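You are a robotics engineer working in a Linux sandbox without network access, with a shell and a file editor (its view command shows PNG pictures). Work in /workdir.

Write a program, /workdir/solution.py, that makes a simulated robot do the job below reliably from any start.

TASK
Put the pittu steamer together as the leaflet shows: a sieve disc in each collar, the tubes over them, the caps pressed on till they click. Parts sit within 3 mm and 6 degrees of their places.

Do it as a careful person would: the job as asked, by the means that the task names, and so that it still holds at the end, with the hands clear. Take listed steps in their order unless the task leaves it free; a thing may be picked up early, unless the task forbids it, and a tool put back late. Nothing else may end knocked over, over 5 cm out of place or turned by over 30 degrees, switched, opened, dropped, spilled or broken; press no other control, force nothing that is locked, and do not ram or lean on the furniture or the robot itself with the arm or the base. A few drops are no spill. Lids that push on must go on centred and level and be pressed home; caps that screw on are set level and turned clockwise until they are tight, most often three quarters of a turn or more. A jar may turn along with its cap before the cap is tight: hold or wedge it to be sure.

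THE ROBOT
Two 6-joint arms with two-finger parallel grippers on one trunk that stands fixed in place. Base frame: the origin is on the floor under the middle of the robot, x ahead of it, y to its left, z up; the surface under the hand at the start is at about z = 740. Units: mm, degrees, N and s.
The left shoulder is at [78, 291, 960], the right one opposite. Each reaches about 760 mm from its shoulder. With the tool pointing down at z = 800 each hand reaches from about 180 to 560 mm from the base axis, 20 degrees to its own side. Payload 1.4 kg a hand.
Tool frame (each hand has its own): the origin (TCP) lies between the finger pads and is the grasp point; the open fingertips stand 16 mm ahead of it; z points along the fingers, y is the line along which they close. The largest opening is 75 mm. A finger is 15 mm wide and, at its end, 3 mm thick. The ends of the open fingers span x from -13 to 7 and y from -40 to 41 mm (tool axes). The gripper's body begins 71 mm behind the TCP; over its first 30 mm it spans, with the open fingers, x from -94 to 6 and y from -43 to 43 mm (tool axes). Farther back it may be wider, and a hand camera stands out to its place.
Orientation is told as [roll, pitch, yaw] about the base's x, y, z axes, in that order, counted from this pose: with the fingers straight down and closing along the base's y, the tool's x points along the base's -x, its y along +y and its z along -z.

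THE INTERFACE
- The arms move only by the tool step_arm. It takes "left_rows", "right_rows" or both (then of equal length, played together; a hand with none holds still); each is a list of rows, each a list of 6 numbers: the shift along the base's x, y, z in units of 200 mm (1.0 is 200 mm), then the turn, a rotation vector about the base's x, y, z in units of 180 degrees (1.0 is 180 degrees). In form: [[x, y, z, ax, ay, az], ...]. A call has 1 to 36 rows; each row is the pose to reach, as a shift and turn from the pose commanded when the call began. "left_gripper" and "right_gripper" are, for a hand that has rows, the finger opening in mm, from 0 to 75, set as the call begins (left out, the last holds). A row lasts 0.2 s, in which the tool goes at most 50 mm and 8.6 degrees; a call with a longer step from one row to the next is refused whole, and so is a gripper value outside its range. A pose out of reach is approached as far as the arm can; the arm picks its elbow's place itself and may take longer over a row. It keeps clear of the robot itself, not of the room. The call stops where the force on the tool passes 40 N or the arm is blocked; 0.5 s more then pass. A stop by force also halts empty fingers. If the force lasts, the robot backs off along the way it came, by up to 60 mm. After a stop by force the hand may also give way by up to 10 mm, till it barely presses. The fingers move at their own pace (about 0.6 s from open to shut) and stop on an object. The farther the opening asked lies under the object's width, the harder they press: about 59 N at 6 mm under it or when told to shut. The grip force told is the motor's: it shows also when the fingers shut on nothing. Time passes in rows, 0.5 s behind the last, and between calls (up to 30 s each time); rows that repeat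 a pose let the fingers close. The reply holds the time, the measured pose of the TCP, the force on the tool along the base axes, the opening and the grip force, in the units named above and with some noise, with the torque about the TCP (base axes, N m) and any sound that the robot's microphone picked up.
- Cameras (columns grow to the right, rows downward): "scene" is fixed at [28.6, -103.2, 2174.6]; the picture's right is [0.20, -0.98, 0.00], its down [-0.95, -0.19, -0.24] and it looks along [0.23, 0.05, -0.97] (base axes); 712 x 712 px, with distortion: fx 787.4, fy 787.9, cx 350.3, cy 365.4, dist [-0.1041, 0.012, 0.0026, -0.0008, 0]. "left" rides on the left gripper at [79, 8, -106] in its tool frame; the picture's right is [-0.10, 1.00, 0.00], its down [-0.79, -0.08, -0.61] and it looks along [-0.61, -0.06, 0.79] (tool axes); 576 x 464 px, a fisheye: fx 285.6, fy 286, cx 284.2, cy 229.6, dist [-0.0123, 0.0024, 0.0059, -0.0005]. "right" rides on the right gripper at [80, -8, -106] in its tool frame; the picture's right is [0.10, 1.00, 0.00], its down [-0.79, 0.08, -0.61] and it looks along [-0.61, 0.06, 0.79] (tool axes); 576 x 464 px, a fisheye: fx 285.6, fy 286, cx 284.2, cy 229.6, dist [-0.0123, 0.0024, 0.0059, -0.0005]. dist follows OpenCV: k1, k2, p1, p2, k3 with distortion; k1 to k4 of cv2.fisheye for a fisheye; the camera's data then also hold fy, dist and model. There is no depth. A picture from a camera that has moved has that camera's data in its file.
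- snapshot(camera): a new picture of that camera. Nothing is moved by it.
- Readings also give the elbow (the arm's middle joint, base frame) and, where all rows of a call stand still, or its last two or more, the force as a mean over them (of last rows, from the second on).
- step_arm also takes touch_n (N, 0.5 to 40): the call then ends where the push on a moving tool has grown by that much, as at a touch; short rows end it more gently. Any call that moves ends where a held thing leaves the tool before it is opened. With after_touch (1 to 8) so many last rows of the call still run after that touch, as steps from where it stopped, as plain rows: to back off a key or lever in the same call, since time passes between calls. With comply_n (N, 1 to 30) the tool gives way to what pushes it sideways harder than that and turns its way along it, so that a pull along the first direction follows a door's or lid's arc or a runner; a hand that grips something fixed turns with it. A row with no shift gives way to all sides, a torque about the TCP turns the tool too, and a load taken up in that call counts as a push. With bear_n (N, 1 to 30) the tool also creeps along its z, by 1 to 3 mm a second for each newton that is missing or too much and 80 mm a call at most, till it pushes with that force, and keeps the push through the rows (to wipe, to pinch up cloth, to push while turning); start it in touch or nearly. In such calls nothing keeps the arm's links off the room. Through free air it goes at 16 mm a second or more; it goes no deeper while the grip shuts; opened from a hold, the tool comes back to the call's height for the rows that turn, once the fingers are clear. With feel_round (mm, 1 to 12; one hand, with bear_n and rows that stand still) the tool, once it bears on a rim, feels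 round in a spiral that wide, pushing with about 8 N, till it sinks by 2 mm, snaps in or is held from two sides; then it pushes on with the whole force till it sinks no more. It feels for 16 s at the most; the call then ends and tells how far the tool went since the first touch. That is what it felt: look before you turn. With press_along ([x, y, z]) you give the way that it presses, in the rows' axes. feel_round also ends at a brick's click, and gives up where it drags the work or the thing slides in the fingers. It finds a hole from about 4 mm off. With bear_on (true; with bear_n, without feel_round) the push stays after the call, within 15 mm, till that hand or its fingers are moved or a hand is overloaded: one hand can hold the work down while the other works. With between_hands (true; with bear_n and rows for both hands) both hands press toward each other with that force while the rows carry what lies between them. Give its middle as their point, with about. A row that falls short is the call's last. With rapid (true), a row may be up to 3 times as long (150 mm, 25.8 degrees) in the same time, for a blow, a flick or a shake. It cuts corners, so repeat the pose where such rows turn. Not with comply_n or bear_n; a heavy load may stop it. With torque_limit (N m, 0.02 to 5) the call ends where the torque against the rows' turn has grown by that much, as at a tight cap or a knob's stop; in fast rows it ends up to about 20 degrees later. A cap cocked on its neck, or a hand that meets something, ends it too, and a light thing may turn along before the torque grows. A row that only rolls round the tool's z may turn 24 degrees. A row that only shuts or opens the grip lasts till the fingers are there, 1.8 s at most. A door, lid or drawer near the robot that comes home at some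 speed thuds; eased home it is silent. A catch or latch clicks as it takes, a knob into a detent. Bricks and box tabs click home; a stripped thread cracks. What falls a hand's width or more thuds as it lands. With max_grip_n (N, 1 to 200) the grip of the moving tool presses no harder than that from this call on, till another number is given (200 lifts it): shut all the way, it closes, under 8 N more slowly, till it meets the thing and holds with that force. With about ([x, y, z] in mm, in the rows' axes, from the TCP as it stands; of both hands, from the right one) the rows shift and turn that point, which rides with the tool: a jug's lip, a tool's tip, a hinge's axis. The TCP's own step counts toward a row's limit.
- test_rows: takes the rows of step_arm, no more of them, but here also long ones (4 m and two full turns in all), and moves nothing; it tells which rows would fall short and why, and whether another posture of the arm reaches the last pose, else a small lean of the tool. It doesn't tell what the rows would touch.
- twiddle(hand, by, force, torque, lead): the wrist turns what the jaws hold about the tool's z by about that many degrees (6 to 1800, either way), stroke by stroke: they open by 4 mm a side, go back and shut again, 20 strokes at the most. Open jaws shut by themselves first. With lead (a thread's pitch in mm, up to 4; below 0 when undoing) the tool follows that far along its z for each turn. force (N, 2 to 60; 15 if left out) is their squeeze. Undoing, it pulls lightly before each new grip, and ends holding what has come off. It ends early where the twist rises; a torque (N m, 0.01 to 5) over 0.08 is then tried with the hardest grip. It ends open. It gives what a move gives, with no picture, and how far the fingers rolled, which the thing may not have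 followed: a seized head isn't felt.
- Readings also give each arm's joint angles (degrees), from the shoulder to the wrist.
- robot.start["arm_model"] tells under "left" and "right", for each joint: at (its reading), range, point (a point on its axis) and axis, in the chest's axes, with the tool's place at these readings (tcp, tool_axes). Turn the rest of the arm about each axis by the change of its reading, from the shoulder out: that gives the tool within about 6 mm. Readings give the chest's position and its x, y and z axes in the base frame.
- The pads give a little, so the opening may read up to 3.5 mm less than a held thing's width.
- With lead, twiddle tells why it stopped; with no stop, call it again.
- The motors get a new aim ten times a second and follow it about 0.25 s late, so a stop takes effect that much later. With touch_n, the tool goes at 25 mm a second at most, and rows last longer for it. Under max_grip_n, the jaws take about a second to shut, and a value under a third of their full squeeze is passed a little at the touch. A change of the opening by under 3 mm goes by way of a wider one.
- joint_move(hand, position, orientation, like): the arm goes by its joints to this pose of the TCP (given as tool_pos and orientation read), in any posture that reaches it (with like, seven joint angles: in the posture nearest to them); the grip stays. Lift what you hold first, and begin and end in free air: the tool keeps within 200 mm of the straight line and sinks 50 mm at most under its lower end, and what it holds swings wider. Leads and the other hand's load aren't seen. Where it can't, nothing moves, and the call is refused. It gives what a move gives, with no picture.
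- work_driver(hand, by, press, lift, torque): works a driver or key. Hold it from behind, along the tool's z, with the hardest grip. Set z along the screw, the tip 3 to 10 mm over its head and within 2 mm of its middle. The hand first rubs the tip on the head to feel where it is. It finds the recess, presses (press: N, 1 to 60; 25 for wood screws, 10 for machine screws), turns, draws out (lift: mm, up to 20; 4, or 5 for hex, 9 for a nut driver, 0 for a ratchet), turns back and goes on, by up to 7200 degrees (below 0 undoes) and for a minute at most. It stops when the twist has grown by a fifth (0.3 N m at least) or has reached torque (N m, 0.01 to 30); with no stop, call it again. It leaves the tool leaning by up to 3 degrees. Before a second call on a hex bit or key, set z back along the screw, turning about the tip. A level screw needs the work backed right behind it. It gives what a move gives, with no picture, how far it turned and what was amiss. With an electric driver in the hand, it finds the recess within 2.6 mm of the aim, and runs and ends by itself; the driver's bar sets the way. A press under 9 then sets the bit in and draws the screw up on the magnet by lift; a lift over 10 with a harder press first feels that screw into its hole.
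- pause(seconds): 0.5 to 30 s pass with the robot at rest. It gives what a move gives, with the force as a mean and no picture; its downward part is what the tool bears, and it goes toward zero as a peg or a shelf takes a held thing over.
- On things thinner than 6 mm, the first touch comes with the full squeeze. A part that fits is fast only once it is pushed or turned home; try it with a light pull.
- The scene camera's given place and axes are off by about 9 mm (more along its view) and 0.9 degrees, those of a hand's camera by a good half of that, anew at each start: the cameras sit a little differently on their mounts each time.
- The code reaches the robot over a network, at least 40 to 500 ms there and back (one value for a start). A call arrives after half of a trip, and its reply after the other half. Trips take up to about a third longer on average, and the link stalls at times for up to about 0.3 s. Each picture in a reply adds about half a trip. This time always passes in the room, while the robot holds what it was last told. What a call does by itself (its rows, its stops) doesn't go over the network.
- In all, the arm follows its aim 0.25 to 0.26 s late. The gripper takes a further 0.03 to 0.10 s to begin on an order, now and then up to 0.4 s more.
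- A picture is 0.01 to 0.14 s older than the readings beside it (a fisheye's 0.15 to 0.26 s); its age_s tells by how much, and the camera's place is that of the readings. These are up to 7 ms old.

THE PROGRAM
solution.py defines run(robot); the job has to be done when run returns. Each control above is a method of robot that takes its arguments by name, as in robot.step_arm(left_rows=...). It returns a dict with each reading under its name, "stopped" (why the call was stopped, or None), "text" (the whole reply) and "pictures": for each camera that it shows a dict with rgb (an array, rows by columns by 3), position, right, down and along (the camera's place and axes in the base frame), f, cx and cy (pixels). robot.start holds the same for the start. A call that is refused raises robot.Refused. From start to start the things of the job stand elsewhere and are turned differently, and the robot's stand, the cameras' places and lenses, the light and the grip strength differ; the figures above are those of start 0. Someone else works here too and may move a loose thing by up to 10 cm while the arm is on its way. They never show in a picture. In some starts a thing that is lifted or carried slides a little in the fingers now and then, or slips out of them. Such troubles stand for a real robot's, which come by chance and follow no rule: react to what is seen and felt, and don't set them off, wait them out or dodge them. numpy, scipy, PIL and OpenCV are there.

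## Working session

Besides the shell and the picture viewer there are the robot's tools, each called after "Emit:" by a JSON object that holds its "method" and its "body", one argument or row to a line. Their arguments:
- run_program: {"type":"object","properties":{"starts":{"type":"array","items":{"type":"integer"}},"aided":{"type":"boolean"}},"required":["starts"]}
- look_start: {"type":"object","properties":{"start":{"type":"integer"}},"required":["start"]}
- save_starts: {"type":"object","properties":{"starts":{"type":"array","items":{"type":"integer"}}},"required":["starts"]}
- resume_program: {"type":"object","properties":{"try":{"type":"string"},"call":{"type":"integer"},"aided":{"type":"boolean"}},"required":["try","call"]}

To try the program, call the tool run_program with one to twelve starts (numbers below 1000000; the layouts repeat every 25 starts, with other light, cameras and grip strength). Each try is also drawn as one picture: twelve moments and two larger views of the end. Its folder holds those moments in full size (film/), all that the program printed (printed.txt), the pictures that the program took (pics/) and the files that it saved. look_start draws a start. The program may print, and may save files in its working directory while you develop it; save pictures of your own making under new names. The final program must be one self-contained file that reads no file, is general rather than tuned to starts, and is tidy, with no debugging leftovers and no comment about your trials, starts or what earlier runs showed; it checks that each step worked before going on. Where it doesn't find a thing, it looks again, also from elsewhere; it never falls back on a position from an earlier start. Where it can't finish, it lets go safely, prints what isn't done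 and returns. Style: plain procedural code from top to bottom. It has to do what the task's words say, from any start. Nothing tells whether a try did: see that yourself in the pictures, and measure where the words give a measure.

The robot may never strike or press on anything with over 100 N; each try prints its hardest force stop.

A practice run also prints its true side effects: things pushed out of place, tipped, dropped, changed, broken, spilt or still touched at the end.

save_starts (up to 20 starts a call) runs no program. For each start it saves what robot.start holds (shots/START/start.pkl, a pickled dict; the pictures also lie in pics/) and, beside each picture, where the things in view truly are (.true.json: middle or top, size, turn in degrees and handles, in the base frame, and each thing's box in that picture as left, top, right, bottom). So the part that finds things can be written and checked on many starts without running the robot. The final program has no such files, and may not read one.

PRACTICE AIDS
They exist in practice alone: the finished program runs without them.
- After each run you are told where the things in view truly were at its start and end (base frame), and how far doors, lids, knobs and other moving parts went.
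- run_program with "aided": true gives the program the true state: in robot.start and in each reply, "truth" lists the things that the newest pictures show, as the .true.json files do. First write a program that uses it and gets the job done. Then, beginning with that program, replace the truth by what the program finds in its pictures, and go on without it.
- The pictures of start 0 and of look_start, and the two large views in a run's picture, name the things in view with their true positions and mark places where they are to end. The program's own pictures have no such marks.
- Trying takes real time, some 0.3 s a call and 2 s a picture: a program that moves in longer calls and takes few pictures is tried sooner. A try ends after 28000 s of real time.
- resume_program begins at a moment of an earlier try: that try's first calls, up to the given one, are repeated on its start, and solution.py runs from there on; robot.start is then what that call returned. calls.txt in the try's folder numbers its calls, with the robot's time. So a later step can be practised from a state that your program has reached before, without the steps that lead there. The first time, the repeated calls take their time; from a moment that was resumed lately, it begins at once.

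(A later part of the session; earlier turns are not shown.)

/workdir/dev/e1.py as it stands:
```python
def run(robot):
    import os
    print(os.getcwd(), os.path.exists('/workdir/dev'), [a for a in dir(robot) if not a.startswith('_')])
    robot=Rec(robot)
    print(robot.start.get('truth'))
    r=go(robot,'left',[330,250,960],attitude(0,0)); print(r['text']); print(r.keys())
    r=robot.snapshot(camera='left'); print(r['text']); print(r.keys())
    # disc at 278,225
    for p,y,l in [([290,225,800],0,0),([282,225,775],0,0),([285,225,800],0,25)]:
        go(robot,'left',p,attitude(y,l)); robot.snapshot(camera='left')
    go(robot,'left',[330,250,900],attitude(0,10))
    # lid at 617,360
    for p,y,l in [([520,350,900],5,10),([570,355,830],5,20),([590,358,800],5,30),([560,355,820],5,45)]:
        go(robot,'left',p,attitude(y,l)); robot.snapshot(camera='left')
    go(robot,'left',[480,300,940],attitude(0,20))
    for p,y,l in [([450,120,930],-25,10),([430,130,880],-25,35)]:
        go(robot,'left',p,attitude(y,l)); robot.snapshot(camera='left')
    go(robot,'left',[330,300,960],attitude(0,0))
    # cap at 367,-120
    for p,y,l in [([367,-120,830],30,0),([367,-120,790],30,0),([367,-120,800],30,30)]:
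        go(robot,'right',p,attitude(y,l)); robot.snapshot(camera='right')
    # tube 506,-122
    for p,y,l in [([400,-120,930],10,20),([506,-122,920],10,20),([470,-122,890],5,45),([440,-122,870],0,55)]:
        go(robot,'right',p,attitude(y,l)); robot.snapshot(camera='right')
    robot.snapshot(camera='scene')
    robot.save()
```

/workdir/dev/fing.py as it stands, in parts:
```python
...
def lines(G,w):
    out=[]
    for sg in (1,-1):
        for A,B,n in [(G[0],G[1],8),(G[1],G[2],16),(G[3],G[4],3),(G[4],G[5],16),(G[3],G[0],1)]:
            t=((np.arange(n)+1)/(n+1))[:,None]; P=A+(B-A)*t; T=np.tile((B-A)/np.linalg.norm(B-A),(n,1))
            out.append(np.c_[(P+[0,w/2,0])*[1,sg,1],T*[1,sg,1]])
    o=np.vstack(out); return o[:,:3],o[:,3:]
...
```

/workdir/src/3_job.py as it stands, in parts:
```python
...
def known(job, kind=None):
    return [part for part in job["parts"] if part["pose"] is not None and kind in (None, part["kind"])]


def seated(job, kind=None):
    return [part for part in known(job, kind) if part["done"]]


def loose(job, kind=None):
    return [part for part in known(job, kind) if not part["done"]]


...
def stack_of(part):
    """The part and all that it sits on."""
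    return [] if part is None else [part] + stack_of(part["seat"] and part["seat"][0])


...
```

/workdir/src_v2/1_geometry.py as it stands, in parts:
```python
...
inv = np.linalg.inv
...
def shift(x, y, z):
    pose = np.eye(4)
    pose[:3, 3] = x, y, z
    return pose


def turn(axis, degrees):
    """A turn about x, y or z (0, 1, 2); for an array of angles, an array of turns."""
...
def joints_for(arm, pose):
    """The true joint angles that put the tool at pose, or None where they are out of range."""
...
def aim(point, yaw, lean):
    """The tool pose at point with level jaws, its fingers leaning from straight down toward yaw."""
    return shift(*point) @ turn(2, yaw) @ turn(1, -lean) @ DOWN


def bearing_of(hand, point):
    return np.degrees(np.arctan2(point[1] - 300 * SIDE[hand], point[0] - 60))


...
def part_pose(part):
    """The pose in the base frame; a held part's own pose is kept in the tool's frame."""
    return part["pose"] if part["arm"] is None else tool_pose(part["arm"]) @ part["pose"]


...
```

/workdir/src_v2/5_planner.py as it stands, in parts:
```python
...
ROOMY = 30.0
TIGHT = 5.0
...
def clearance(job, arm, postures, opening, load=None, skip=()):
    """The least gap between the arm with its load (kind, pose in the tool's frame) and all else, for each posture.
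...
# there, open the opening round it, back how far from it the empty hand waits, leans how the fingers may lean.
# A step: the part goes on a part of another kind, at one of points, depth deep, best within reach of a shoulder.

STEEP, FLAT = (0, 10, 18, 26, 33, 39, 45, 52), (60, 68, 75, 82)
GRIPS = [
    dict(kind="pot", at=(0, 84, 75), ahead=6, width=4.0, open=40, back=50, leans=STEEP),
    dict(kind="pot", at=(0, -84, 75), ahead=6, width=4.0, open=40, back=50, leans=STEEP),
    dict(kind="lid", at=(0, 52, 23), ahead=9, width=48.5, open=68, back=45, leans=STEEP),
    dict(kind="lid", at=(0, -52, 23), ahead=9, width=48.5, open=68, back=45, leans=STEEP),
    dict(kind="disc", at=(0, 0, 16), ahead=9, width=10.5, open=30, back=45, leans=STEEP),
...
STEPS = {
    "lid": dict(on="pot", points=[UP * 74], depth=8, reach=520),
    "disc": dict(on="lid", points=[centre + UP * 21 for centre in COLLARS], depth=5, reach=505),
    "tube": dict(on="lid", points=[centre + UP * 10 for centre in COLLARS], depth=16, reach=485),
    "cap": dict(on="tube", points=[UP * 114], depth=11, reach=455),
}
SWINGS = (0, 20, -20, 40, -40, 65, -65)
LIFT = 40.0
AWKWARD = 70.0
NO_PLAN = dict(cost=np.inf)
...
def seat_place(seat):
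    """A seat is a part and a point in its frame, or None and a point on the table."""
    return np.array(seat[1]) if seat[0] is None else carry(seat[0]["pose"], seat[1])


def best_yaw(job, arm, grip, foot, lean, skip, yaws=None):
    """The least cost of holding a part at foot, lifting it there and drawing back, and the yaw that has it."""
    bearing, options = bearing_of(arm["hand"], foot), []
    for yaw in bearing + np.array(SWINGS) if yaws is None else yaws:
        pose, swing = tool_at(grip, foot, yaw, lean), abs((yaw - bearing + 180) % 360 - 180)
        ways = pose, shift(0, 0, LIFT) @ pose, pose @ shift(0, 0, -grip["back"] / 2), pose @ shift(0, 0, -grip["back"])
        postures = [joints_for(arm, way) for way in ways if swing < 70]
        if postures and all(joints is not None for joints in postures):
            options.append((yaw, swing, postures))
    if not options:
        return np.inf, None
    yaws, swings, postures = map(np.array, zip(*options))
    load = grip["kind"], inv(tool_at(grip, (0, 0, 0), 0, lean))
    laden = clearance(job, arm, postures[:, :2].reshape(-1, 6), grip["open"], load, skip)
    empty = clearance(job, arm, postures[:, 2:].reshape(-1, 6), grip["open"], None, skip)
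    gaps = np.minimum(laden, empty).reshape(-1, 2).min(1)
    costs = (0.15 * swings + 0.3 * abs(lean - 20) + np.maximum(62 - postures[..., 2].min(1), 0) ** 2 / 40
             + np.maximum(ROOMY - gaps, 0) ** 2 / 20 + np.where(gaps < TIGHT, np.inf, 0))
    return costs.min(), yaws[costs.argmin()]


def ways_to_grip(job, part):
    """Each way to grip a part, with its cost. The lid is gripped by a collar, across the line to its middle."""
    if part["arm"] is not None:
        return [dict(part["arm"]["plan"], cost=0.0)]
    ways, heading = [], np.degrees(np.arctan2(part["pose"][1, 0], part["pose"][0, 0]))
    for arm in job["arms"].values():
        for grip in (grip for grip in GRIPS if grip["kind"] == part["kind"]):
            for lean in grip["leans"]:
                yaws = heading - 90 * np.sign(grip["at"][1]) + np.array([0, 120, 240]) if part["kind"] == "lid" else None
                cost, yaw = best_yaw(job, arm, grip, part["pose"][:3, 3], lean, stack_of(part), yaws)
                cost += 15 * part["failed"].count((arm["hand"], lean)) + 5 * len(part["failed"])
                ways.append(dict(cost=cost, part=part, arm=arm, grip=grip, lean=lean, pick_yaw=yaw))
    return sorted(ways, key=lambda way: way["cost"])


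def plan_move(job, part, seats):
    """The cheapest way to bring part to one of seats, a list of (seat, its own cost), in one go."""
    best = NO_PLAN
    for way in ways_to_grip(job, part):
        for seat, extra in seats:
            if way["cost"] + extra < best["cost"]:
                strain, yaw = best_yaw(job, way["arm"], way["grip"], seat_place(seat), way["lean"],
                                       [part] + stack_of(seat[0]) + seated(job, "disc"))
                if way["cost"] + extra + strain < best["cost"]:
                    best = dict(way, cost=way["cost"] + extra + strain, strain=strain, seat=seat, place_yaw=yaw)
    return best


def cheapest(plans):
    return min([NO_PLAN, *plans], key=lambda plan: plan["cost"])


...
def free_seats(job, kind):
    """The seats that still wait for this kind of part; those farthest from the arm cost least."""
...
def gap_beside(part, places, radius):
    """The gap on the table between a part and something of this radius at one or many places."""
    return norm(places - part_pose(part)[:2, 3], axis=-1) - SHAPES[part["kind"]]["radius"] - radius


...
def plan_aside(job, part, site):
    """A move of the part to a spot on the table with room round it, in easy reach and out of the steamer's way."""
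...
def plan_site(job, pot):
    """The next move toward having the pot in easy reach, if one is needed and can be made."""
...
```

```bash
cd /workdir && cat src/6_*.py src/7_*.py src/8_*.py
```

```text
# ---------------------------------------------------------------- looking

VIEWS = (((340, 230, 1000), -25, 10), ((370, 340, 970), 15, 15), ((470, 200, 980), 0, 30))
SURE = {"lid": 0.5, "pot": 0.5, "cap": 0.6, "disc": 0.55, "tube": 0.42}


def view_pose(hand, view):
    (x, y, z), yaw, lean = view
    return aim((x, y * SIDE[hand], z), yaw * SIDE[hand], lean)


def snap(job, camera, fingers_too=False):
    picture = job["robot"].snapshot(camera=camera)["pictures"][camera]
    if fingers_too:
        fit_mount(job, prepare(job, camera, picture, True))
    shot = prepare(job, camera, picture)
    shot["rgb"] = picture["rgb"]  #dev
    return shot


def slack_of(part, amount):
    """The covariance of how far a part may have got from its estimate; a held one turns about the grip."""
    turning = 2.0 if part["kind"] == "lid" else 0.0
    if part["arm"] is not None:
        swing = lever(UP * part["arm"]["plan"]["grip"]["ahead"], part["pose"][:3, 3])
        rolling = 2.5 if part["kind"] == "pot" else 0.4
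        return swing @ np.diag([1.0, 0.3, 1.0, rolling, 1.2, 0.4]) ** 2 @ swing.T * amount**2
    if part["seat"] is None:
        return np.diag([1.0, 1.0, 0.0, 0.0, 0.0, turning]) ** 2 * amount**2
    if part["done"]:
        return np.diag([0.6, 0.6, 0.2, 0.3, 0.3, turning / 2]) ** 2 * amount**2
    return np.diag([1.0, 1.0, 1.5, 1.5, 1.5, turning]) ** 2 * amount**2


def check_all(job, shot, first=(), amount=1.5):
    """Tracks the parts in the picture, those in first at first and with amount of slack. Returns the total quality.

    A loose part that is missed more often than seen is given up.
    """
    covered = [part["seat"][0] for part in known(job, "lid") if part["seat"]] + seated(job, "disc")
    total = 0.0
    for part in [*first] + [part for part in known(job) if part not in first]:
        fit = None if part in covered else track(job, shot, part, slack_of(part, amount if part in first else 1.0))
        part["found"] = fit and True
        if fit is not None:
            part["trust"] = min(part["trust"] + 1, 2) if fit else part["trust"] - 1
            total += fit and fit["quality"]
        if part["trust"] < 0 and part["arm"] is None and not part["done"]:
            part["pose"] = None
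    shot["pose"] = camera_pose(job, shot["camera"])
    return total


def register(job, shot):
    """Tracks the parts while the camera's place is still in doubt: from several parts in turn, keeping the best."""
    owners = [job, job["scene"], *job["arms"].values(), *job["parts"]]
    before, trials = [dict(owner) for owner in owners], []
    for first in known(job)[:2] + known(job, "cap") + known(job, "disc")[:1] or [None]:
        job["spread"] = job["spread"].copy()
        total = check_all(job, shot, [first] if first else [])
        trials.append((total, [dict(owner) for owner in owners]))
        for owner, state in zip(owners, before):
            owner.update(state)
    log("  register", [round(t[0], 1) for t in trials])  #dev
    for owner, state in zip(owners, max(trials, key=lambda trial: trial[0])[1]):
        owner.update(state)
    shot["pose"] = camera_pose(job, shot["camera"])


def observe(job, camera, first=(), amount=1.5):
    """Takes a picture and tracks the parts in it."""
    shot = snap(job, camera)
    check_all(job, shot, first, amount)
    report(job, shot, first)  #dev
    return shot


def discover(job, shot):
    """Searches the whole picture for the parts that are missing."""
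    for kind in SURE:
        missing = [part for part in job["parts"] if part["kind"] == kind and part["pose"] is None]
        if not missing:
            continue
        scores, counts = score_map(shot, kind, [(other["kind"], part_pose(other)) for other in known(job)])
        for other in known(job):
            apart = SHAPES[other["kind"]]["radius"] + SHAPES[kind]["radius"] - 12
            scores[norm(cell_places() - part_pose(other)[:2, 3], axis=2) < apart] = 0
        peaks = best_cells(scores * (counts > 0.3), len(missing) + 3, 1.6 * SHAPES[kind]["radius"])
        candidates = [standing([shot], kind, place) for place, score in peaks if score > 0.25]
        for pose, score in sorted(candidates, key=lambda candidate: -candidate[1]):
            if missing and score > SURE[kind]:
                part = missing[0]
                part.update(pose=pose, trust=0, seat=None)
                enter(job, shot, part)
                log("found", shot["camera"], kind, pose[:2, 3], round(score, 2))  #dev
                if track(job, shot, part, slack_of(part, 2.0)):
                    missing.pop(0)
                else:
                    part["pose"] = None


def enter(job, shot, part):
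    """Gives a newly found part the doubt of the camera that found it."""
    forget(job, part, slack_of(part, 4.0) + np.eye(6) * 0.05**2)
    middle = carry(part["pose"], UP * SHAPES[part["kind"]]["height"] / 2)
    sight = middle - shot["pose"][:3, 3]
    effect = camera_effect(job, shot["camera"], middle)[:3]
    tie = np.eye(len(job["spread"]))
    tie[part["slot"]:part["slot"] + 2] += effect[:2] - np.outer(sight[:2] / sight[2], effect[2])
    job["spread"] = tie @ job["spread"] @ tie.T


def map_table(job, shots):
    """Maps how far each cell is from other things (room) and from them or the table's edge (floor)."""
    places = cell_places()
    feet = np.dstack([places, np.full(AREA_CELLS, TABLE)])
    wood, other = np.zeros((2, *AREA_CELLS), bool)
    for shot in shots:
        mask, spots = shot["mask"].copy(), pixels(shot, feet)
        for part in known(job):
            corners = pixels(shot, carry(part_pose(part), skin(part["kind"])))
            cv2.fillConvexPoly(mask, cv2.convexHull(corners.astype(np.int32)), 0)
        sight = shot["pose"][:3, 3] - feet
        shown = sample(cv2.erode(mask, np.ones((9, 9), np.uint8)), spots) > 0.99
        shown &= sight[..., 2] > 0.5 * norm(sight, axis=2)
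        wooden = abs(sample(shot["cues"], spots)[..., 2]) < 0.6
        wood |= ndimage.binary_opening(shown & wooden, iterations=2)
        other |= shown & ~wooden
    middle = np.flatnonzero(wood.any(0) & (abs(places[0, :, 1]) < 450))
    across, front = places[0, middle, 1], places[wood.argmax(0)[middle], 0, 0]
    slope = min(np.linspace(-0.5, 0.5, 101), key=lambda k: np.ptp(np.percentile(front - k * across, (10, 60))))
    inside = places[..., 0] - slope * places[..., 1] - np.percentile(front - slope * across, 35)
    clutter = ndimage.binary_opening(other & ~wood & (inside > 20))
    blobs = ndimage.label(clutter)[0]
    clutter &= np.bincount(blobs.ravel())[blobs] > 40
    job["room"] = ndimage.distance_transform_edt(~clutter) * CELL
    job["floor"] = np.minimum(job["room"], inside)
    job["dbg"] = wood, other, clutter  #dev


def survey(job):
    """Calibrates the cameras, finds the parts and maps the table."""
    for hand, arm in job["arms"].items():
        fit_mount(job, prepare(job, hand, job["robot"].start["pictures"][hand], True))
        take_command(job, arm, REST)
    note(job, job["robot"].pause(seconds=1.0))
    for hand in SIDE:
        snap(job, hand, True)
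    shots = [snap(job, "scene")]
    discover(job, shots[0])
    for hand, arm in job["arms"].items():
        for view in VIEWS:
            glide(job, arm, [joints_for(arm, view_pose(hand, view))])
            shots.append(snap(job, hand))
            (register if view is VIEWS[0] else check_all)(job, shots[-1])
            report(job, shots[-1], known(job))  #dev
            discover(job, shots[-1])
        glide(job, arm, [REST])
    shots[0]["pose"] = camera_pose(job, "scene")
    map_table(job, shots)


# ---------------------------------------------------------------- picking and placing

SEARCH = np.vstack([np.zeros((2, 2)), 1.2 * circle(np.radians(144 * np.arange(5)))[:, :2],
                    2.4 * circle(np.radians(160 * np.arange(9)))[:, :2]])
SHOULDER = np.eye(6)[1]


def travel(job, arm, pose, opening=None):
    """Takes the tool to pose by a clear way. Returns whether it got there."""
    goal = joints_for(arm, pose)
    way = None if goal is None else route(job, arm, goal, max(arm["opening"], opening or 0))
    return way is not None and not glide(job, arm, way, opening=opening)


def slide(job, arm, poses, speed=15.0, free=True):
    """Moves the tool in straight lines through poses, as far as they are in reach. Returns whether all went well."""
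    postures = [true_joints(arm)]
    for start, end in zip([tool_pose(arm), *poses], poses):
        step = step_between(start, end)
        shares = np.linspace(0, 1, int(norm(step[:3]) / 12) + 2)[1:]
        postures += [joints_for(arm, nudge(start, step * share)) for share in shares]
    return not glide(job, arm, [joints for joints in postures if joints is not None], speed, free=free)


def take_hold(job, plan):
    """Notes that the part now rides in the fingers, which have drawn it to their middle."""
    arm, part = plan["arm"], plan["part"]
    pose = inv(tool_pose(arm)) @ part["pose"]
    pose[1, 3] = -plan["grip"]["at"][1]
    part.update(pose=pose, arm=arm, seat=None, done=False)
    arm.update(held=part, plan=plan)
    forget(job, part, slack_of(part, 1.5))


def put_in_seat(job, part, seat):
    """Notes that the part stands upright in seat, and ties its estimate to what it stands on."""
    parent, pose, effect = seat[0], part_pose(part), part_effect(job, part)
    foot = (*pose[:2, 3], TABLE) if parent is None else seat_place(seat)
    if part["arm"] is not None:
        part["arm"]["held"] = None
    part.update(pose=shift(*foot) @ turn(2, np.degrees(np.arctan2(pose[1, 0], pose[0, 0]))), arm=None,
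                seat=parent and seat, done=parent is not None, trust=1)
    tie = np.eye(len(job["spread"]))
    if parent is None:
        tie[states(part)] = effect * np.array([[1], [1], [0], [0], [0], [0]])
    else:
        tie[states(part)] = lever(parent["pose"][:3, 3], part["pose"][:3, 3]) @ part_effect(job, parent)
    job["spread"] = tie @ job["spread"] @ tie.T
    job["spread"][states(part), states(part)] += slack_of(part, 1.0 if parent else 2.0) + np.eye(6) * 1e-3


def still_held(job, arm, beside=()):
    """Checks the fingers and a picture for the held part, looking for the parts beside it too."""
    part = arm["held"]
    if part is None:
        return False
    for amount in (1.0, 4.0):
        if arm["opening"] > arm["plan"]["grip"]["width"] - 6:
            observe(job, arm["hand"], [part, *beside], amount)
            if part["found"] is not False:
                return True
    if arm["opening"] > max(arm["plan"]["grip"]["width"] - 6, 3):
        return True
    log("  LOST from the hand", part["kind"], arm["opening"])  #dev
    part.update(pose=None, arm=None)
    arm["held"] = None
    return False


def pick(job, plan):
    """Grips the part and lifts it. Returns whether it is in the hand."""
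    arm, part, grip = plan["arm"], plan["part"], plan["grip"]
    hold = inv(part["pose"]) @ tool_at(grip, part["pose"][:3, 3], plan["pick_yaw"], plan["lean"])
    back = shift(0, 0, -grip["back"])
    if not travel(job, arm, part["pose"] @ hold @ back, grip["open"]):
        return False
    part["trust"] = 0
    shot = observe(job, arm["hand"], [part], 3.0)
    if not part["found"]:
        discover(job, shot)
        return False
    if slide(job, arm, [part["pose"] @ hold @ back, part["pose"] @ hold]):
        observe(job, arm["hand"], [part], 1.0)
        joints = joints_for(arm, part["pose"] @ hold)
        if part["found"] is not False and joints is not None:
            settle(job, arm, joints, UP * grip["ahead"], 1.3)
            set_jaws(job, arm, 0)
    log("  gripped", arm["opening"], step_between(part["pose"] @ hold, tool_pose(arm)))  #dev
    if abs(arm["opening"] - grip["width"]) > 3.5:
        set_jaws(job, arm, grip["open"])
        slide(job, arm, [tool_pose(arm) @ back])
        return False
    take_hold(job, plan)
    slide(job, arm, [shift(0, 0, LIFT) @ tool_pose(arm)])
    return still_held(job, arm)


def tool_over(arm, place, yaw):
    """The tool pose, facing yaw, that has the held part upright at place."""
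    back = inv(arm["held"]["pose"])
    return shift(*place) @ turn(2, yaw - np.degrees(np.arctan2(-back[0, 1], back[1, 1]))) @ back


def height_over(part, seat):
    return part_pose(part)[2, 3] - seat_place(seat)[2]


def landing(arm, joints, goal):
    """Brings the held part to the height of goal by the shoulder alone.

    Returns that posture, the shift that is then left to goal, and the shift that a degree of each joint makes.
    """
    for _ in range(3):
        foot = (tool_pose(arm, joints) @ arm["held"]["pose"])[:3, 3]
        moves = jacobian(arm["hand"], links(arm["hand"], true_base(arm), joints), foot)[:3]
        joints = joints + SHOULDER * (goal[2] - foot[2]) / moves[2, 1]
    return joints, goal - foot, moves


def line_up(job, arm, goal, yaw):
    """Hovers the held part where the shoulder alone lowers it upright onto goal; the wrist makes the fine steps."""
    part, entry = arm["held"], joints_for(arm, tool_over(arm, goal, yaw))
    if entry is None:
        return False
    hover = landing(arm, entry, goal + UP * 8)[0]
    for attempt in range(14):
        now = true_joints(arm)
        landed, off, moves = landing(arm, now, goal)
        trim = np.zeros(6)
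        trim[[1, 3, 4]] = np.linalg.solve(moves[:, [1, 3, 4]], off)
        tilt, trimmed_tilt = (tilt_of(tool_pose(arm, joints) @ part["pose"]) for joints in (landed, landed + trim))
        gap, within = part_pose(part)[2, 3] - goal[2], 0.55 + 0.03 * attempt
        log("  line", attempt, off[:2], "gap", round(gap, 1), "tilt", round(tilt, 2), round(trimmed_tilt, 2), level=2)  #dev
        if 2 < gap < 15 and norm(off[:2]) < within and tilt < 1.2:
            break
        if 3 < gap < 15 and trimmed_tilt < 0.9 + 0.02 * attempt:
            joints = now + trim * (1 - SHOULDER) * (abs(trim) * norm(moves[:2], axis=0) > 0.6 * within)
        else:
            joints = np.where(abs(hover - now) > (0.08, 0.3, 0.15, 0.1, 0.1, 0.3), hover, now)
        if glide(job, arm, [joints]):
            return False
    return True


def find_seat(job, arm, seat, yaw):
    """Lowers the held part onto the rim of its seat, a little aside each time, till it goes in."""
    part = arm["held"]
    depth = STEPS[part["kind"]]["depth"]
    if not slide(job, arm, [tool_over(arm, seat_place(seat) + UP * (depth + 10), yaw)], 12):
        return False
    for offset in SEARCH:
        if not still_held(job, arm, [seat[0]]) or seat[0]["pose"] is None:
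            return False
        goal = seat_place(seat) + (*offset, depth)
        if not line_up(job, arm, goal, yaw):
            return False
        if glide(job, arm, [landing(arm, true_joints(arm), goal - UP * 10)[0]], 4, free=False):
            return False
        log("  tapped", offset, part_pose(part)[:3, 3] - seat_place(seat))  #dev
        if height_over(part, seat) < depth - 2.0:
            return True
        glide(job, arm, [landing(arm, true_joints(arm), goal + UP * 9)[0]], 6, free=False)
    return False


def push(job, arm, force):
    """Bears straight down on the held part with this force (N)."""
    frames = links(arm["hand"], nominal_base(arm["hand"]), arm["read"])
    middle = carry(frames[-1], UP * arm["plan"]["grip"]["ahead"])
    command = at_ease(arm) + torques(arm["hand"], frames, middle, force) / STIFFNESS
    send(job, arm, [*np.linspace(arm["command"], command, 4)[1:], command, command])


def press_home(job, arm, seat):
    """Lowers the held part all the way and presses on it, on a cap till it clicks. Returns whether it is home."""
    part = arm["held"]
    slide(job, arm, [shift(0, 0, -height_over(part, seat) - 3) @ tool_pose(arm)], 5, free=False)
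    needs_click = part["kind"] == "cap" and seat[0] is not None
    for force in (6, 10, 14, 19, 25) if needs_click else (5, 9):
        push(job, arm, force)
        log("  pushed", force, part_pose(part)[:3, 3] - seat_place(seat), job["clicked"])  #dev
        if job["clicked"] if needs_click else height_over(part, seat) < 2.5:
            break
    push(job, arm, 2)
    return job["clicked"] or not needs_click


def sits_right(job, shot, part):
    """Whether the picture shows the part in its seat; where not, its estimate becomes what the picture shows."""
    part["done"] = False
    pose = fit_sieve(shot, part["pose"]) if part["kind"] == "disc" else None
    if pose is None:
        fit = locate(job, shot, part, slack_of(part, 2.0))
        if not fit:
            return fit is None
        pose = fit["pose"]
    off = step_between(part["pose"], pose)
    log("  sits", off)  #dev
    if norm(off[:2]) < 3 and off[2] < 3 and norm(off[3:5]) < (2 if part["kind"] == "lid" else 4):
        return True
    part["pose"] = pose
    job["spread"][states(part), states(part)] += slack_of(part, 0.7)
    return False


def place(job, plan):
    """Sets the held part in its seat and lets go. Returns whether it sits there."""
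    arm, part, seat, yaw = plan["arm"], plan["part"], plan["seat"], plan["place_yaw"]
    parent, job["clicked"] = seat[0], False
    arrived = travel(job, arm, tool_over(arm, seat_place(seat) + UP * LIFT, yaw))
    if parent is not None and not parent["done"]:
        parent["trust"] = 0
    if not still_held(job, arm, stack_of(parent)[:1]) or not arrived or (parent and parent["pose"] is None):
        return False
    if parent is None:
        slide(job, arm, [tool_over(arm, seat_place(seat) + UP * 8, yaw)], 12)
    if not ((parent is None or find_seat(job, arm, seat, yaw)) and press_home(job, arm, seat)):
        slide(job, arm, [shift(0, 0, LIFT) @ tool_pose(arm)])
        still_held(job, arm)
        return False
    put_in_seat(job, part, seat)
    set_jaws(job, arm, plan["grip"]["open"])
    slide(job, arm, [tool_pose(arm) @ shift(0, 0, -plan["grip"]["back"])])
    part["moves"] += 1
    if parent is None:
        observe(job, arm["hand"], [part], 3.0)
        return part["found"] is not False
    shot = observe(job, arm["hand"], [parent])
    part["done"] = sits_right(job, shot, part) or job["clicked"] or len(part["failed"]) > 3
    return part["done"]


# ---------------------------------------------------------------- the job

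def park(job):
    for arm in job["arms"].values():
        if abs(true_joints(arm) - REST).max() > 8:
            travel(job, arm, tool_pose(arm, REST))


def missing(job):
    return [part for part in job["parts"] if part["pose"] is None]


def take_stock(job):
    """Clears the view, checks where everything stands, and looks for what is missing, from the hands too."""
    park(job)
    discover(job, observe(job, "scene"))
    for hand, arm in job["arms"].items():
        for view in VIEWS:
            if missing(job) and arm["held"] is None:
                pose = shift(0, 0, 50 * len(seated(job, "tube")[:1])) @ view_pose(hand, view)
                if clearance(job, arm, joints_for(arm, pose)[None], 75)[0] > ROOMY and travel(job, arm, pose):
                    discover(job, observe(job, hand))
        park(job)


def run(robot):
    job = begin(robot)
    survey(job)
    dump_map(job)  #dev
    for _ in range(40):
        take_stock(job)
        kind = next((part["kind"] for part in job["parts"][1:] if not part["done"]), None)
        if kind is None or not known(job, "pot") or not loose(job, kind):
            break
        plan = plan_next(job, kind)
        log_plan(plan)  #dev
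        if plan is NO_PLAN:
            break
        arm, part = plan["arm"], plan["part"]
        if not ((arm["held"] is part or pick(job, plan)) and place(job, plan)):
            log("FAILED", part["kind"])  #dev
            part["failed"].append((arm["hand"], plan["lean"]))
    park(job)
    undone = [part["kind"] for part in job["parts"][1:] if not part["done"]]
    print("Not in place: " + ", ".join(undone) if undone else "The steamer is put together.")
```

```bash
cd /workdir && cat dev/devhead.py dev/devtail.py dev/lib.py dev/st.py dev/play.py dev/t16.py dev/s4.py tools/sum.sh; ls runs
```

```text
import pickle, time
np.set_printoptions(precision=2, suppress=True, linewidth=220)
cv2.setNumThreads(1)
_LOG = dict(file=None, rec=None)
def log(*a, level=1):
    if level > 3: return
    if _LOG["file"] is None: _LOG["file"] = open("dev.txt", "w")
    rec = _LOG["rec"]
    print(f"[{len(rec.log) if rec else 0} {rec.last.get('t', 0) if rec else 0:.0f}]", *a, file=_LOG["file"], flush=True)
class Rec:
    def __init__(s, robot): s.r = robot; s.start = robot.start; s.Refused = robot.Refused; s.log = []; s.last = robot.start; s.truth = robot.start.get("truth")
    def __getattr__(s, n):
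        def f(**k):
            r = getattr(s.r, n)(**k)
            s.log.append((n, k, {a: (b if a != 'pictures' else {c: {x: y for x, y in p.items() if x != 'rgb'} for c, p in b.items()}) for a, b in r.items()}))
            if 'left_tool_pos' in r: s.last = r
            if n == 'snapshot': s.truth = r.get("truth")
            return r
        return f
_NAMES = {'steamer pot': 'pot', 'three-collar lid': 'lid', 'sieve disc': 'disc', 'steaming tube': 'tube', 'tube cap': 'cap'}
def truth_of(part):
    T = [t for t in (_LOG["rec"].truth or []) if _NAMES.get(t["name"]) == part["kind"]]
    if not T or part["pose"] is None: return None
    m = carry(part_pose(part), UP * SHAPES[part["kind"]]["height"] / 2)
    t = min(T, key=lambda t: norm(m - t["centre"]))
    return t["centre"][:2], t.get("foot_top_z"), t.get("tilt")
def overlay(job, shot, name=None):
    im = np.clip(shot["rgb"][:, :, ::-1] * (100 / np.median(shot["rgb"])), 0, 255).astype(np.uint8)
    im = cv2.resize(im, None, fx=2, fy=2, interpolation=cv2.INTER_CUBIC)
    shot["pose"] = camera_pose(job, shot["camera"])
    for part in known(job):
        marks = marks_of(shot, part["kind"], part_pose(part), blockers_of(job, part))[0]
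        for u in pixels(shot, marks[marks[:, 7] == 0, :3]):
            cv2.circle(im, (int((u[0] * 2 + .5) * 8), int((u[1] * 2 + .5) * 8)), 8, (0, 255, 0) if part["arm"] is None else (0, 0, 255), -1, cv2.LINE_AA, 3)
    if shot["camera"] != "scene": im = im[::-1, ::-1]
    cv2.imwrite(f"o{len(_LOG['rec'].log):03d}.jpg", im, [cv2.IMWRITE_JPEG_QUALITY, 85])
def dump_map(job):
    wood, other, clutter = job["dbg"]
    np.savez_compressed("maps.npz", room=job["room"], floor=job["floor"])
    im = np.dstack([other * 120, wood * 160, clutter * 255]).astype(np.uint8); im[(job["floor"] > 0) & (job["floor"] < 4.1)] = 255
    im = cv2.resize(im, None, fx=2, fy=2, interpolation=cv2.INTER_NEAREST)
    for p in known(job):
        c = (part_pose(p)[:2, 3] - AREA_CORNER) / CELL * 2
        cv2.circle(im, (int(c[1]), int(c[0])), int(SHAPES[p["kind"]]["radius"] / 2), (0, 255, 255), 1)
    cv2.imwrite("map.png", im[::-1, ::-1])
def err_of(part):
    T = [t for t in (_LOG["rec"].truth or []) if _NAMES.get(t["name"]) == part["kind"]]
    if not T or part["pose"] is None: return ""
    m = carry(part_pose(part), UP * SHAPES[part["kind"]]["height"] / 2)
    t = min(T, key=lambda t: norm(m - t["centre"]))
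    return " (%.0f %.0f %.0f t%d)" % (*(m - t["centre"]), t["tilt"])
def report(job, shot, first):
    out = []
    for p in [*first] + [p for p in known(job) if p not in first and p.get("found") is False]:
        if p["pose"] is None: out.append(p["kind"] + " LOST"); continue
        if p.get("found") is None: out.append(p["kind"] + " ?"); continue
        out.append(f"{p['kind']}{'*' if p['arm'] else ''}{'' if p['found'] else ' MISSED'} q{p['quality']:.2f} s{p.get('surprise', 0):.0f}" + (f" t{tilt_of(part_pose(p)):.1f}" if p['arm'] else "") + err_of(p))
    log("  look", shot["camera"][0], " | ".join(out))
    overlay(job, shot)
def log_plan(p):
    if p["cost"] == np.inf: log("PLAN none"); return
    log("PLAN", p["part"]["kind"], part_pose(p["part"])[:2, 3].round(), "->", seat_place(p["seat"]).round(), p["arm"]["hand"], "lean", p["lean"], "yaws", round(p["pick_yaw"]), round(p["place_yaw"]), "cost", round(p["cost"]), round(p["strain"]))

import copy, sys
_observe = observe; _STATES = []
def observe(job, camera, first=(), amount=1.5):
    state, first2 = copy.deepcopy(({k: v for k, v in job.items() if k not in ('robot', 'room', 'floor', 'dbg')}, list(first)))
    for arm in state['arms'].values(): arm.pop('reply', None)
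    rec = _LOG["rec"]
    shot = _observe(job, camera, first, amount)
    with open("states.pks", "ab") as f:
        pickle.dump(dict(i=len(rec.log), job=state, first=first2, amount=amount, camera=camera, caller=sys._getframe(1).f_code.co_name, line=sys._getframe(1).f_lineno,
                     n=sum(e[0] == 'snapshot' for e in rec.log) - 1, picture=rec.log[-1][2]['pictures'][camera], truth=rec.truth), f)
    return shot
_run = run
def run(robot):
    rec = _LOG["rec"] = Rec(robot)
    pickle.dump({a: (b if a != 'pictures' else {c: {x: y for x, y in p.items() if x != 'rgb'} for c, p in b.items()}) for a, b in robot.start.items()}, open("start.pkl", "wb"))
    try:
        _run(rec)
    except Exception:
        import traceback; log(traceback.format_exc()); raise
    finally:
        pickle.dump(rec.log, open("log.pkl", "wb")); log("cpu", time.process_time())
import pickle,types,time,sys,json,glob,os
os.environ['OMP_NUM_THREADS']='1'; os.environ['OPENBLAS_NUM_THREADS']='1'
for _f in sorted(glob.glob('/workdir/src/[0-9]_*.py')): exec(compile(open(_f).read(),_f,'exec'))
np.set_printoptions(precision=2,suppress=True,linewidth=200); cv2.setNumThreads(1)
from vis0 import show,tile,load
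KIND={'steamer pot':'pot','three-collar lid':'lid','sieve disc':'disc','steaming tube':'tube','tube cap':'cap'}
def start_of(s): return pickle.load(open(f'/workdir/shots/{s}/start.pkl','rb'))
def things_of(s):
    out={}
    for k in (s%25,s%25+25):
        for f in glob.glob(f'/workdir/shots/{k}/pics/*.true.json'):
            for t in json.load(open(f))['things']: out[(t['name'],*t['centre'])]=t
        if k==s%25 and s<25: break
    return list(out.values())
import lib
from lib import *
from PIL import Image
VERB=[0]; np.set_printoptions(precision=2,suppress=True,linewidth=220)
def log(*a,level=1):
    if level<=VERB[0]: print(*a)
lib.log=log; lib.report=lambda *a: None
def states_of(run):
    d=f'/workdir/runs/{run}'
    if os.path.exists(d+'/states.pks'):
        files=sorted([f for f in glob.glob(d+'/pics/*.png') if not os.path.basename(f).startswith('000')],key=lambda f:int(os.path.basename(f).split('_')[0]))
        maps=dict(np.load(d+'/maps.npz'))
        with open(d+'/states.pks','rb') as f:
            while True:
                try: s=pickle.load(f)
                except EOFError: return
                s['run']=run; s['file']=files[s['n']]; s['job'].update(maps); yield s
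    for s in pickle.load(open(f'/workdir/runs/{run}/states.pkl','rb')):
        s['run']=run; yield s
def shot_of(s):
    rgb=np.array(Image.open(s['file']).convert('RGB'))
    shot=prepare(s['job'],s['camera'],dict(s['picture'],rgb=rgb)); shot['rgb']=rgb
    return shot
def rectified(shot,pose,z,half=28,res=0.2):
    line=np.arange(-half,half,res); X,Y=np.meshgrid(line,line[::-1])
    eye=carry(inv(pose),shot['pose'][:3,3]); T=pose@turn(2,np.degrees(np.arctan2(eye[1],eye[0]))+90)
    im=sample(shot['rgb'].astype(np.float32),pixels(shot,carry(T,np.dstack([X,Y,X*0+z]).reshape(-1,3)).reshape(*X.shape,3)),cv2.INTER_CUBIC)
    return np.clip(im[:,:,::-1]*240/np.percentile(im,99),0,255).astype(np.uint8)
def mosaic(ims,nc,name):
    h=max(i.shape[0] for i in ims); w=max(i.shape[1] for i in ims); nr=(len(ims)+nc-1)//nc
    M=np.zeros((nr*h,nc*w,3),np.uint8)
    for k,i in enumerate(ims): M[k//nc*h:k//nc*h+i.shape[0],k%nc*w:k%nc*w+i.shape[1]]=i
    cv2.imwrite(name,M)
"""Replays a recorded run with the very code that made it, and stores the job's state before each picture."""
import sys, os, pickle, glob, copy
import numpy as np
from PIL import Image
run_name = sys.argv[1]; d = f'/workdir/runs/{run_name}'
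G = {}; exec(compile(open(f'/workdir/versions/v{run_name[:3]}.py').read(), 'v', 'exec'), G)
L = pickle.load(open(d + '/log.pkl', 'rb')); st = pickle.load(open(d + '/start.pkl', 'rb'))
for c, p in st['pictures'].items(): p['rgb'] = np.array(Image.open(f'{d}/pics/000_{c}.png').convert('RGB'))
files = sorted([f for f in glob.glob(d + '/pics/*.png') if not os.path.basename(f).startswith('000')], key=lambda f: int(os.path.basename(f).split('_')[0]))
files = dict(zip([i for i, (n, k, r) in enumerate(L) if n == 'snapshot'], files))
class Refused(Exception): pass
class Fake:
    start = st; Refused = Refused; i = 0
    def __getattr__(s, n):
        def f(**k):
            name, kk, r = L[Fake.i]; assert name == n, (Fake.i, name, n)
            if n == 'snapshot':
                c = k['camera']; r = dict(r, pictures={c: dict(r['pictures'][c], rgb=np.array(Image.open(files[Fake.i]).convert('RGB')))})
            Fake.i += 1
            return r
        return f
out = f'/tmp/replay/{run_name}'; os.makedirs(out, exist_ok=True); os.chdir(out)
_observe = G['observe']; states = []
def observe(job, camera, first=(), amount=1.5):
    i = Fake.i
    state, first2 = copy.deepcopy(({k: v for k, v in job.items() if k not in ('robot', 'room', 'floor', 'dbg')}, list(first)))
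    for arm in state['arms'].values(): arm.pop('reply', None)
    states.append(dict(i=i + 1, job=state, first=first2, amount=amount, camera=camera, caller=sys._getframe(1).f_code.co_name, line=sys._getframe(1).f_lineno,
                       file=files[i], picture=L[i][2]['pictures'][camera], truth=L[i][2].get('truth')))
    return _observe(job, camera, first, amount)
G['observe'] = observe; G['overlay'] = lambda *a: None
try: G['run'](Fake())
finally: pickle.dump(states, open(d + '/states.pkl', 'wb'))
from lib import *
import lib
def log(*a,**k): pass
lib.log=log
def world(s):
    class R: pass
    r=R(); r.start=start_of(s); job=begin(r); P=cell_places(); clutter=np.zeros(AREA_CELLS,bool); xs=[]
    for t in things_of(s):
        if t['name'] in KIND:
            p=[p for p in job['parts'] if p['kind']==KIND[t['name']] and p['pose'] is None]
            if p: p[0].update(pose=shift(*t['centre'][:2],TABLE)@turn(2,t['yaw']+90.),trust=2); xs.append(t['centre'][0]-t['size'][0]/2)
    pot=known(job,'pot')[0]['pose'][:2,3]
    far=max([p['pose'][0,3]+SHAPES[p['kind']]['radius'] for p in known(job) if abs(p["pose"][1,3]-pot[1])<200+SHAPES[p["kind"]]["radius"]])
    clutter|=(P[...,0]>far+35)&(abs(P[...,1]-pot[1])<200); clutter|=(P[...,1]<-590)|(P[...,1]>560)
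    job['room']=ndimage.distance_transform_edt(~clutter)*CELL; job['floor']=np.minimum(job['room'],P[...,0]-(min(xs)-15))
    for arm in job['arms'].values(): arm['read']=REST.copy()
    return job
def sim(s):
    job=world(s); out=[f"{s}: pot {known(job,'pot')[0]['pose'][:2,3].round()} n={len(known(job))}"]; t=time.time()
    for n in range(25):
        kind=next((k for k in STEPS if loose(job,k)),None)
        if kind is None: break
        p=plan_next(job,kind)
        if p['cost']==np.inf: out.append('STUCK '+kind+str([(q['pose'][:2,3].round(),[(w['arm']['hand'][0],w['lean'],round(w['cost'],0) if w['cost']<1e9 else None) for w in ways_to_grip(job,q)[:4]]) for q in loose(job,kind)])); break
        part=p['part']; place=seat_place(p['seat'])
        q=joints_for(p['arm'],tool_at(p['grip'],place,p['place_yaw'],p['lean']))
        out.append(f"{part['kind']}{'' if p['seat'][0] is not None else '>%d,%d'%tuple(place[:2])} {p['arm']['hand'][0]}{p['lean']} {p['cost']-p['strain']:.0f}+{p['strain']:.0f}"+(f" J{q[2]:.0f}" if q[2]<60 else ''))
        part['pose']=shift(*place)@turn(2,p['place_yaw']-p['pick_yaw'])@shift(*-part['pose'][:3,3])@part['pose']
        part['seat']=p['seat'] if p['seat'][0] is not None else None; part['moves']+=1; part['done']=part['seat'] is not None
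    print(' | '.join(out),f'{time.time()-t:.0f}s',flush=True)
if __name__=='__main__':
    from multiprocessing import Pool
    Pool(2).map(sim,[int(a) for a in sys.argv[1:]] or range(25),1)
from st import *
runs=sorted(os.path.basename(d) for d in glob.glob('/workdir/runs/01[3-9]_*')) if len(sys.argv)<2 else sorted(os.path.basename(d) for d in glob.glob(f'/workdir/runs/{sys.argv[1]}_*'))
for run in runs:
    seqs={}
    for s in states_of(run):
        job=s['job']
        for arm in job['arms'].values():
            p=arm['held']
            if p is None or not s['truth']: continue
            T=[t for t in s['truth'] if KIND.get(t['name'])==p['kind']]
            if not T: continue
            pl=arm['plan']; nominal=tool_pose(arm)@inv(tool_at(pl['grip'],(0,0,0),0,pl['lean']))
            m=carry(nominal,UP*SHAPES[p['kind']]['height']/2); t=min(T,key=lambda t:norm(m-t['centre']))
            if norm(m-t['centre'])>70: continue
            seqs.setdefault((p['kind'],p['slot'],p['moves'],len(p['failed']),pl['lean']),[]).append((s['i'],int(round(t['centre'][2]-m[2])),t['tilt']))
    for k,v in seqs.items():
        z=[a[1] for a in v]; t=[a[2] for a in v]
        if max(map(abs,z))>=5 or max(t)>=5: print(run,k[0],'lean',k[4],v[:7])
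#!/bin/bash
# sum.sh NNN : short digest of a batch
for d in /workdir/runs/$1_*; do echo "== $(basename $d) taps $(grep -c tapped $d/dev.txt) plans $(grep -c PLAN $d/dev.txt) snaps $(grep -c 'pushed.*True' $d/dev.txt) $(tail -1 $d/dev.txt)"; grep -E "FAILED|LOST|STOPPED|refused|none|Error|\* MISSED" $d/dev.txt | cut -c1-130 | head -${2:-12}; done
003_start28
004_start0
005_start0
005_start1
006_start3
007_start3
008_start12
008_start17
008_start23
008_start3
008_start4
008_start8
009_start0
009_start3
010_start12
010_start13
010_start17
010_start3
011_start17
012_start13
012_start17
012_start5
013_start12
013_start14
013_start22
013_start4
013_start6
014_start10
014_start11
014_start15
014_start16
014_start18
014_start19
014_start2
014_start20
014_start7
014_start9
```

View /workdir/start0/pics/000_scene.png

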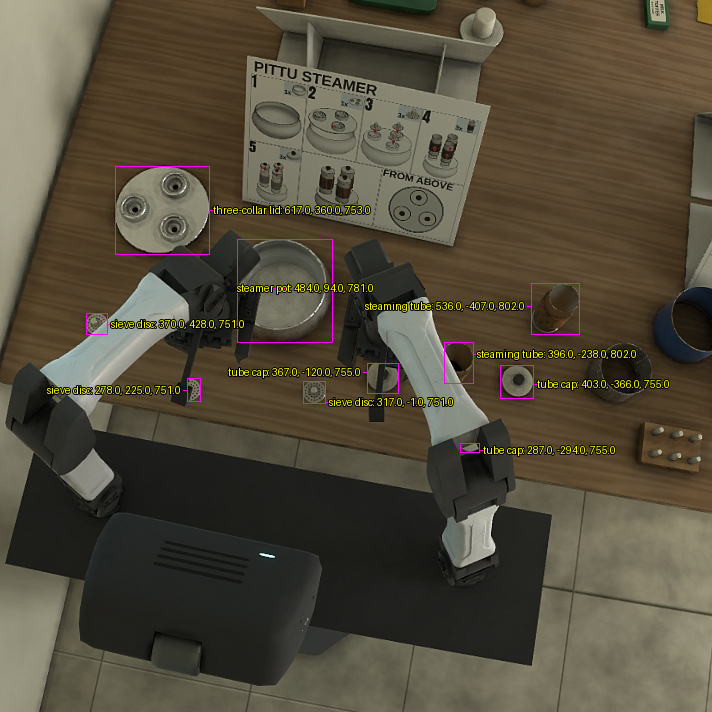

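```bash
cd /workdir && cat > dev/ed.py <<'EOF'
"""Edit helper: all edits are checked first and written only if every one matches exactly once."""
import glob
_files = {}
def _get(n):
    f = n if '/' in str(n) else glob.glob(f'/workdir/src/{n}_*.py')[0]
    if f not in _files: _files[f] = open(f).read()
    return f
def rep(n, old, new, count=1):
    f = _get(n); assert _files[f].count(old) == count, (f, _files[f].count(old), old[:80])
    _files[f] = _files[f].replace(old, new)
def fun(n, name, new):
    """Replaces the top-level function name (empty new deletes it)."""
    import re
    f = _get(n); m = re.search(r'^def ' + name + r'\(.*?(?=^\S|\Z)', _files[f], re.S | re.M)
    start = m.start(); rest = _files[f][start:]; lines = rest.split('\n'); k = 1
    while k < len(lines) and (lines[k] == '' or lines[k][0] == ' '): k += 1
    tail = '\n'.join(lines[k:])
    _files[f] = _files[f][:start] + (new.strip('\n') + ('\n\n\n' if tail else '\n') if new.strip() else '') + tail
def save():
    for f, s in _files.items(): compile(s, f, 'exec')
    for f, s in _files.items(): open(f, 'w').write(s)
EOF
cat > /tmp/e.py <<'EOF'
import sys; sys.path.insert(0,'/workdir/dev')
from ed import *
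for name in ('known','seated','loose','stack_of'): fun(5,name,'')
rep(5,'width=4.0','width=4.4',2)
rep(5,'''# A step: the part goes on a part of another kind, at one of points, depth deep, best within reach of a shoulder.
''','''# A step: the part goes on a part of another kind, at one of points, depth deep; it arrives so high over its seat,
# best within reach of a shoulder. A hold: the tool's pose in the frame of the part, with the tool facing along x.
''')
rep(5,'depth=8, reach','depth=8, over=45, reach'); rep(5,'depth=5, reach','depth=5, over=40, reach')
rep(5,'depth=16, reach','depth=16, over=68, reach'); rep(5,'depth=11, reach','depth=11, over=42, reach')
rep(5,'AWKWARD = 70.0','AWKWARD = 40.0')
fun(5,'tool_at','''
def tool_at(hold, foot, yaw):
    """The tool pose, facing yaw, that has a part stand upright at foot."""
    return shift(*foot) @ turn(2, float(yaw)) @ hold


def present_hold(arm):
    back = inv(arm["held"]["pose"])
    return turn(2, -np.degrees(np.arctan2(-back[0, 1], back[1, 1]))) @ back
''')
fun(5,'best_yaw','''
def height_of_arrival(part, seat):
    return LIFT if seat[0] is None else STEPS[part["kind"]]["over"]


def best_yaw(job, way, foot, lift, skip, yaws=None):
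    """The least cost of holding a part at foot, lifting it there and drawing back, and the yaw that has it."""
    arm, grip, options = way["arm"], way["grip"], []
    bearing = bearing_of(arm["hand"], foot)
    for yaw in bearing + np.array(SWINGS) if yaws is None else yaws:
        pose, swing = tool_at(way["hold"], foot, yaw), abs((yaw - bearing + 180) % 360 - 180)
        poses = pose, shift(0, 0, lift) @ pose, pose @ shift(0, 0, -grip["back"] / 2), pose @ shift(0, 0, -grip["back"])
        postures = [joints_for(arm, each) for each in poses if swing < 70]
        if postures and all(joints is not None for joints in postures):
            options.append((yaw, swing, postures))
    if not options:
        return np.inf, None
    yaws, swings, postures = map(np.array, zip(*options))
    laden = clearance(job, arm, postures[:, :2].reshape(-1, 6), grip["open"], (grip["kind"], inv(way["hold"])), skip)
    empty = clearance(job, arm, postures[:, 2:].reshape(-1, 6), grip["open"], None, skip)
    gaps = np.minimum(laden, empty).reshape(-1, 2).min(1)
    costs = (0.15 * swings + 0.3 * abs(way["lean"] - 20) + np.maximum(62 - postures[..., 2].min(1), 0) ** 2 / 40
             + np.maximum(ROOMY - gaps, 0) ** 2 / 20 + np.where(gaps < TIGHT, np.inf, 0))
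    return costs.min(), yaws[costs.argmin()]


def ways_to_hold(job, kind):
    return [dict(arm=arm, grip=grip, lean=lean, hold=aim(grip["at"], 0.0, float(lean)) @ shift(0, 0, -grip["ahead"]))
            for arm in job["arms"].values() for grip in GRIPS if grip["kind"] == kind for lean in grip["leans"]]
''')
fun(5,'ways_to_grip','''
def ways_to_grip(job, part):
    """Each way to grip a part, with its cost. The lid is gripped by a collar, across the line to its middle."""
    if part["arm"] is not None:
        return [dict(part["arm"]["plan"], hold=present_hold(part["arm"]), cost=0.0)]
    ways, foot = [], part["pose"][:3, 3]
    collars = np.degrees(np.arctan2(part["pose"][1, 0], part["pose"][0, 0])) + np.array([0, 120, 240])
    for way in ways_to_hold(job, part["kind"]):
        yaws = collars - 90 * np.sign(way["grip"]["at"][1]) if part["kind"] == "lid" else None
        cost, yaw = best_yaw(job, way, foot, LIFT, stack_of(part), yaws)
        cost += 15 * part["failed"].count((way["arm"]["hand"], way["lean"])) + 5 * len(part["failed"])
        if yaw is not None:
            ways.append(dict(way, cost=cost, part=part, grasp=inv(part["pose"]) @ tool_at(way["hold"], foot, yaw)))
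    return sorted(ways, key=lambda way: way["cost"])


def strain_at(job, way, part, seat):
    """The cost of setting the part in seat, and the yaw for it. A hand that leans far sees little of the seat."""
    skip = [part] + stack_of(seat[0]) + seated(job, "disc")
    cost, yaw = best_yaw(job, way, seat_place(seat), height_of_arrival(part, seat), skip)
    return cost + 4 * max(way["lean"] - 39, 0) * (seat[0] is not None), yaw
''')
rep(5,'''                strain, yaw = best_yaw(job, way["arm"], way["grip"], seat_place(seat), way["lean"],
                                       [part] + stack_of(seat[0]) + seated(job, "disc"))
''','''                strain, yaw = strain_at(job, way, part, seat)
''')
rep(5,'seat=seat, place_yaw=yaw)','seat=seat, yaw=yaw)')
fun(5,'plan_next','''
def is_awkward(job, plan):
    """Whether the part would go in far more easily if it could be gripped in another way."""
    part, seat = plan["part"], plan["seat"]
    return any(strain_at(job, way, part, seat)[0] < plan["strain"] - AWKWARD for way in ways_to_hold(job, part["kind"]))


def plan_next(job, kind):
    """The next move toward seating a part of this kind: bringing things nearer, making room, or the part itself."""
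    pot, parts = known(job, "pot")[0], loose(job, kind)
    site = part_pose(pot)[:2, 3]
    for arm in job["arms"].values():
        if arm["held"] is not None:
            again = arm["held"] in parts and arm["held"]["failed"].count((arm["hand"], arm["plan"]["lean"])) < 2
            plan = plan_move(job, arm["held"], free_seats(job, kind)) if again else NO_PLAN
            return plan if plan is not NO_PLAN else plan_aside(job, arm["held"], site)
    plan = plan_site(job, pot) if kind == "lid" and parts[0]["seat"] is None else NO_PLAN
    if plan is not NO_PLAN:
        return plan
    plan = cheapest(plan_move(job, part, free_seats(job, kind)) for part in parts)
    if plan is NO_PLAN or is_awkward(job, plan):
        relay = cheapest(plan_aside(job, part, site) for part in parts if part["moves"] < 2)
        plan = plan if relay is NO_PLAN else relay
    if plan is NO_PLAN:
        near = [other for other in loose(job) if other is not pot and other["moves"] < 2
                and any(other is not part and gap_beside(part, other["pose"][:2, 3], 0) < 150 for part in parts)]
        plan = cheapest(plan_aside(job, other, site) for other in near)
    return plan
''')
save()
EOF
python /tmp/e.py && grep -n "^def" src/5_*.py | head -40
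```

```text
12:def skin(kind):
21:def on_map(values, points):
27:def gaps_to(part, points):
34:def clearance(job, arm, postures, opening, load=None, skip=()):
61:def route(job, arm, goal, opening):
119:def tool_at(hold, foot, yaw):
124:def present_hold(arm):
129:def seat_place(seat):
134:def height_of_arrival(part, seat):
138:def best_yaw(job, way, foot, lift, skip, yaws=None):
159:def ways_to_hold(job, kind):
164:def ways_to_grip(job, part):
179:def strain_at(job, way, part, seat):
186:def plan_move(job, part, seats):
198:def cheapest(plans):
202:def shoulder_near(part):
206:def free_seats(job, kind):
216:def gap_beside(part, places, radius):
221:def choose_site(job, pot):
234:def plan_aside(job, part, site):
251:def plan_site(job, pot):
262:def is_awkward(job, plan):
268:def plan_next(job, kind):
```

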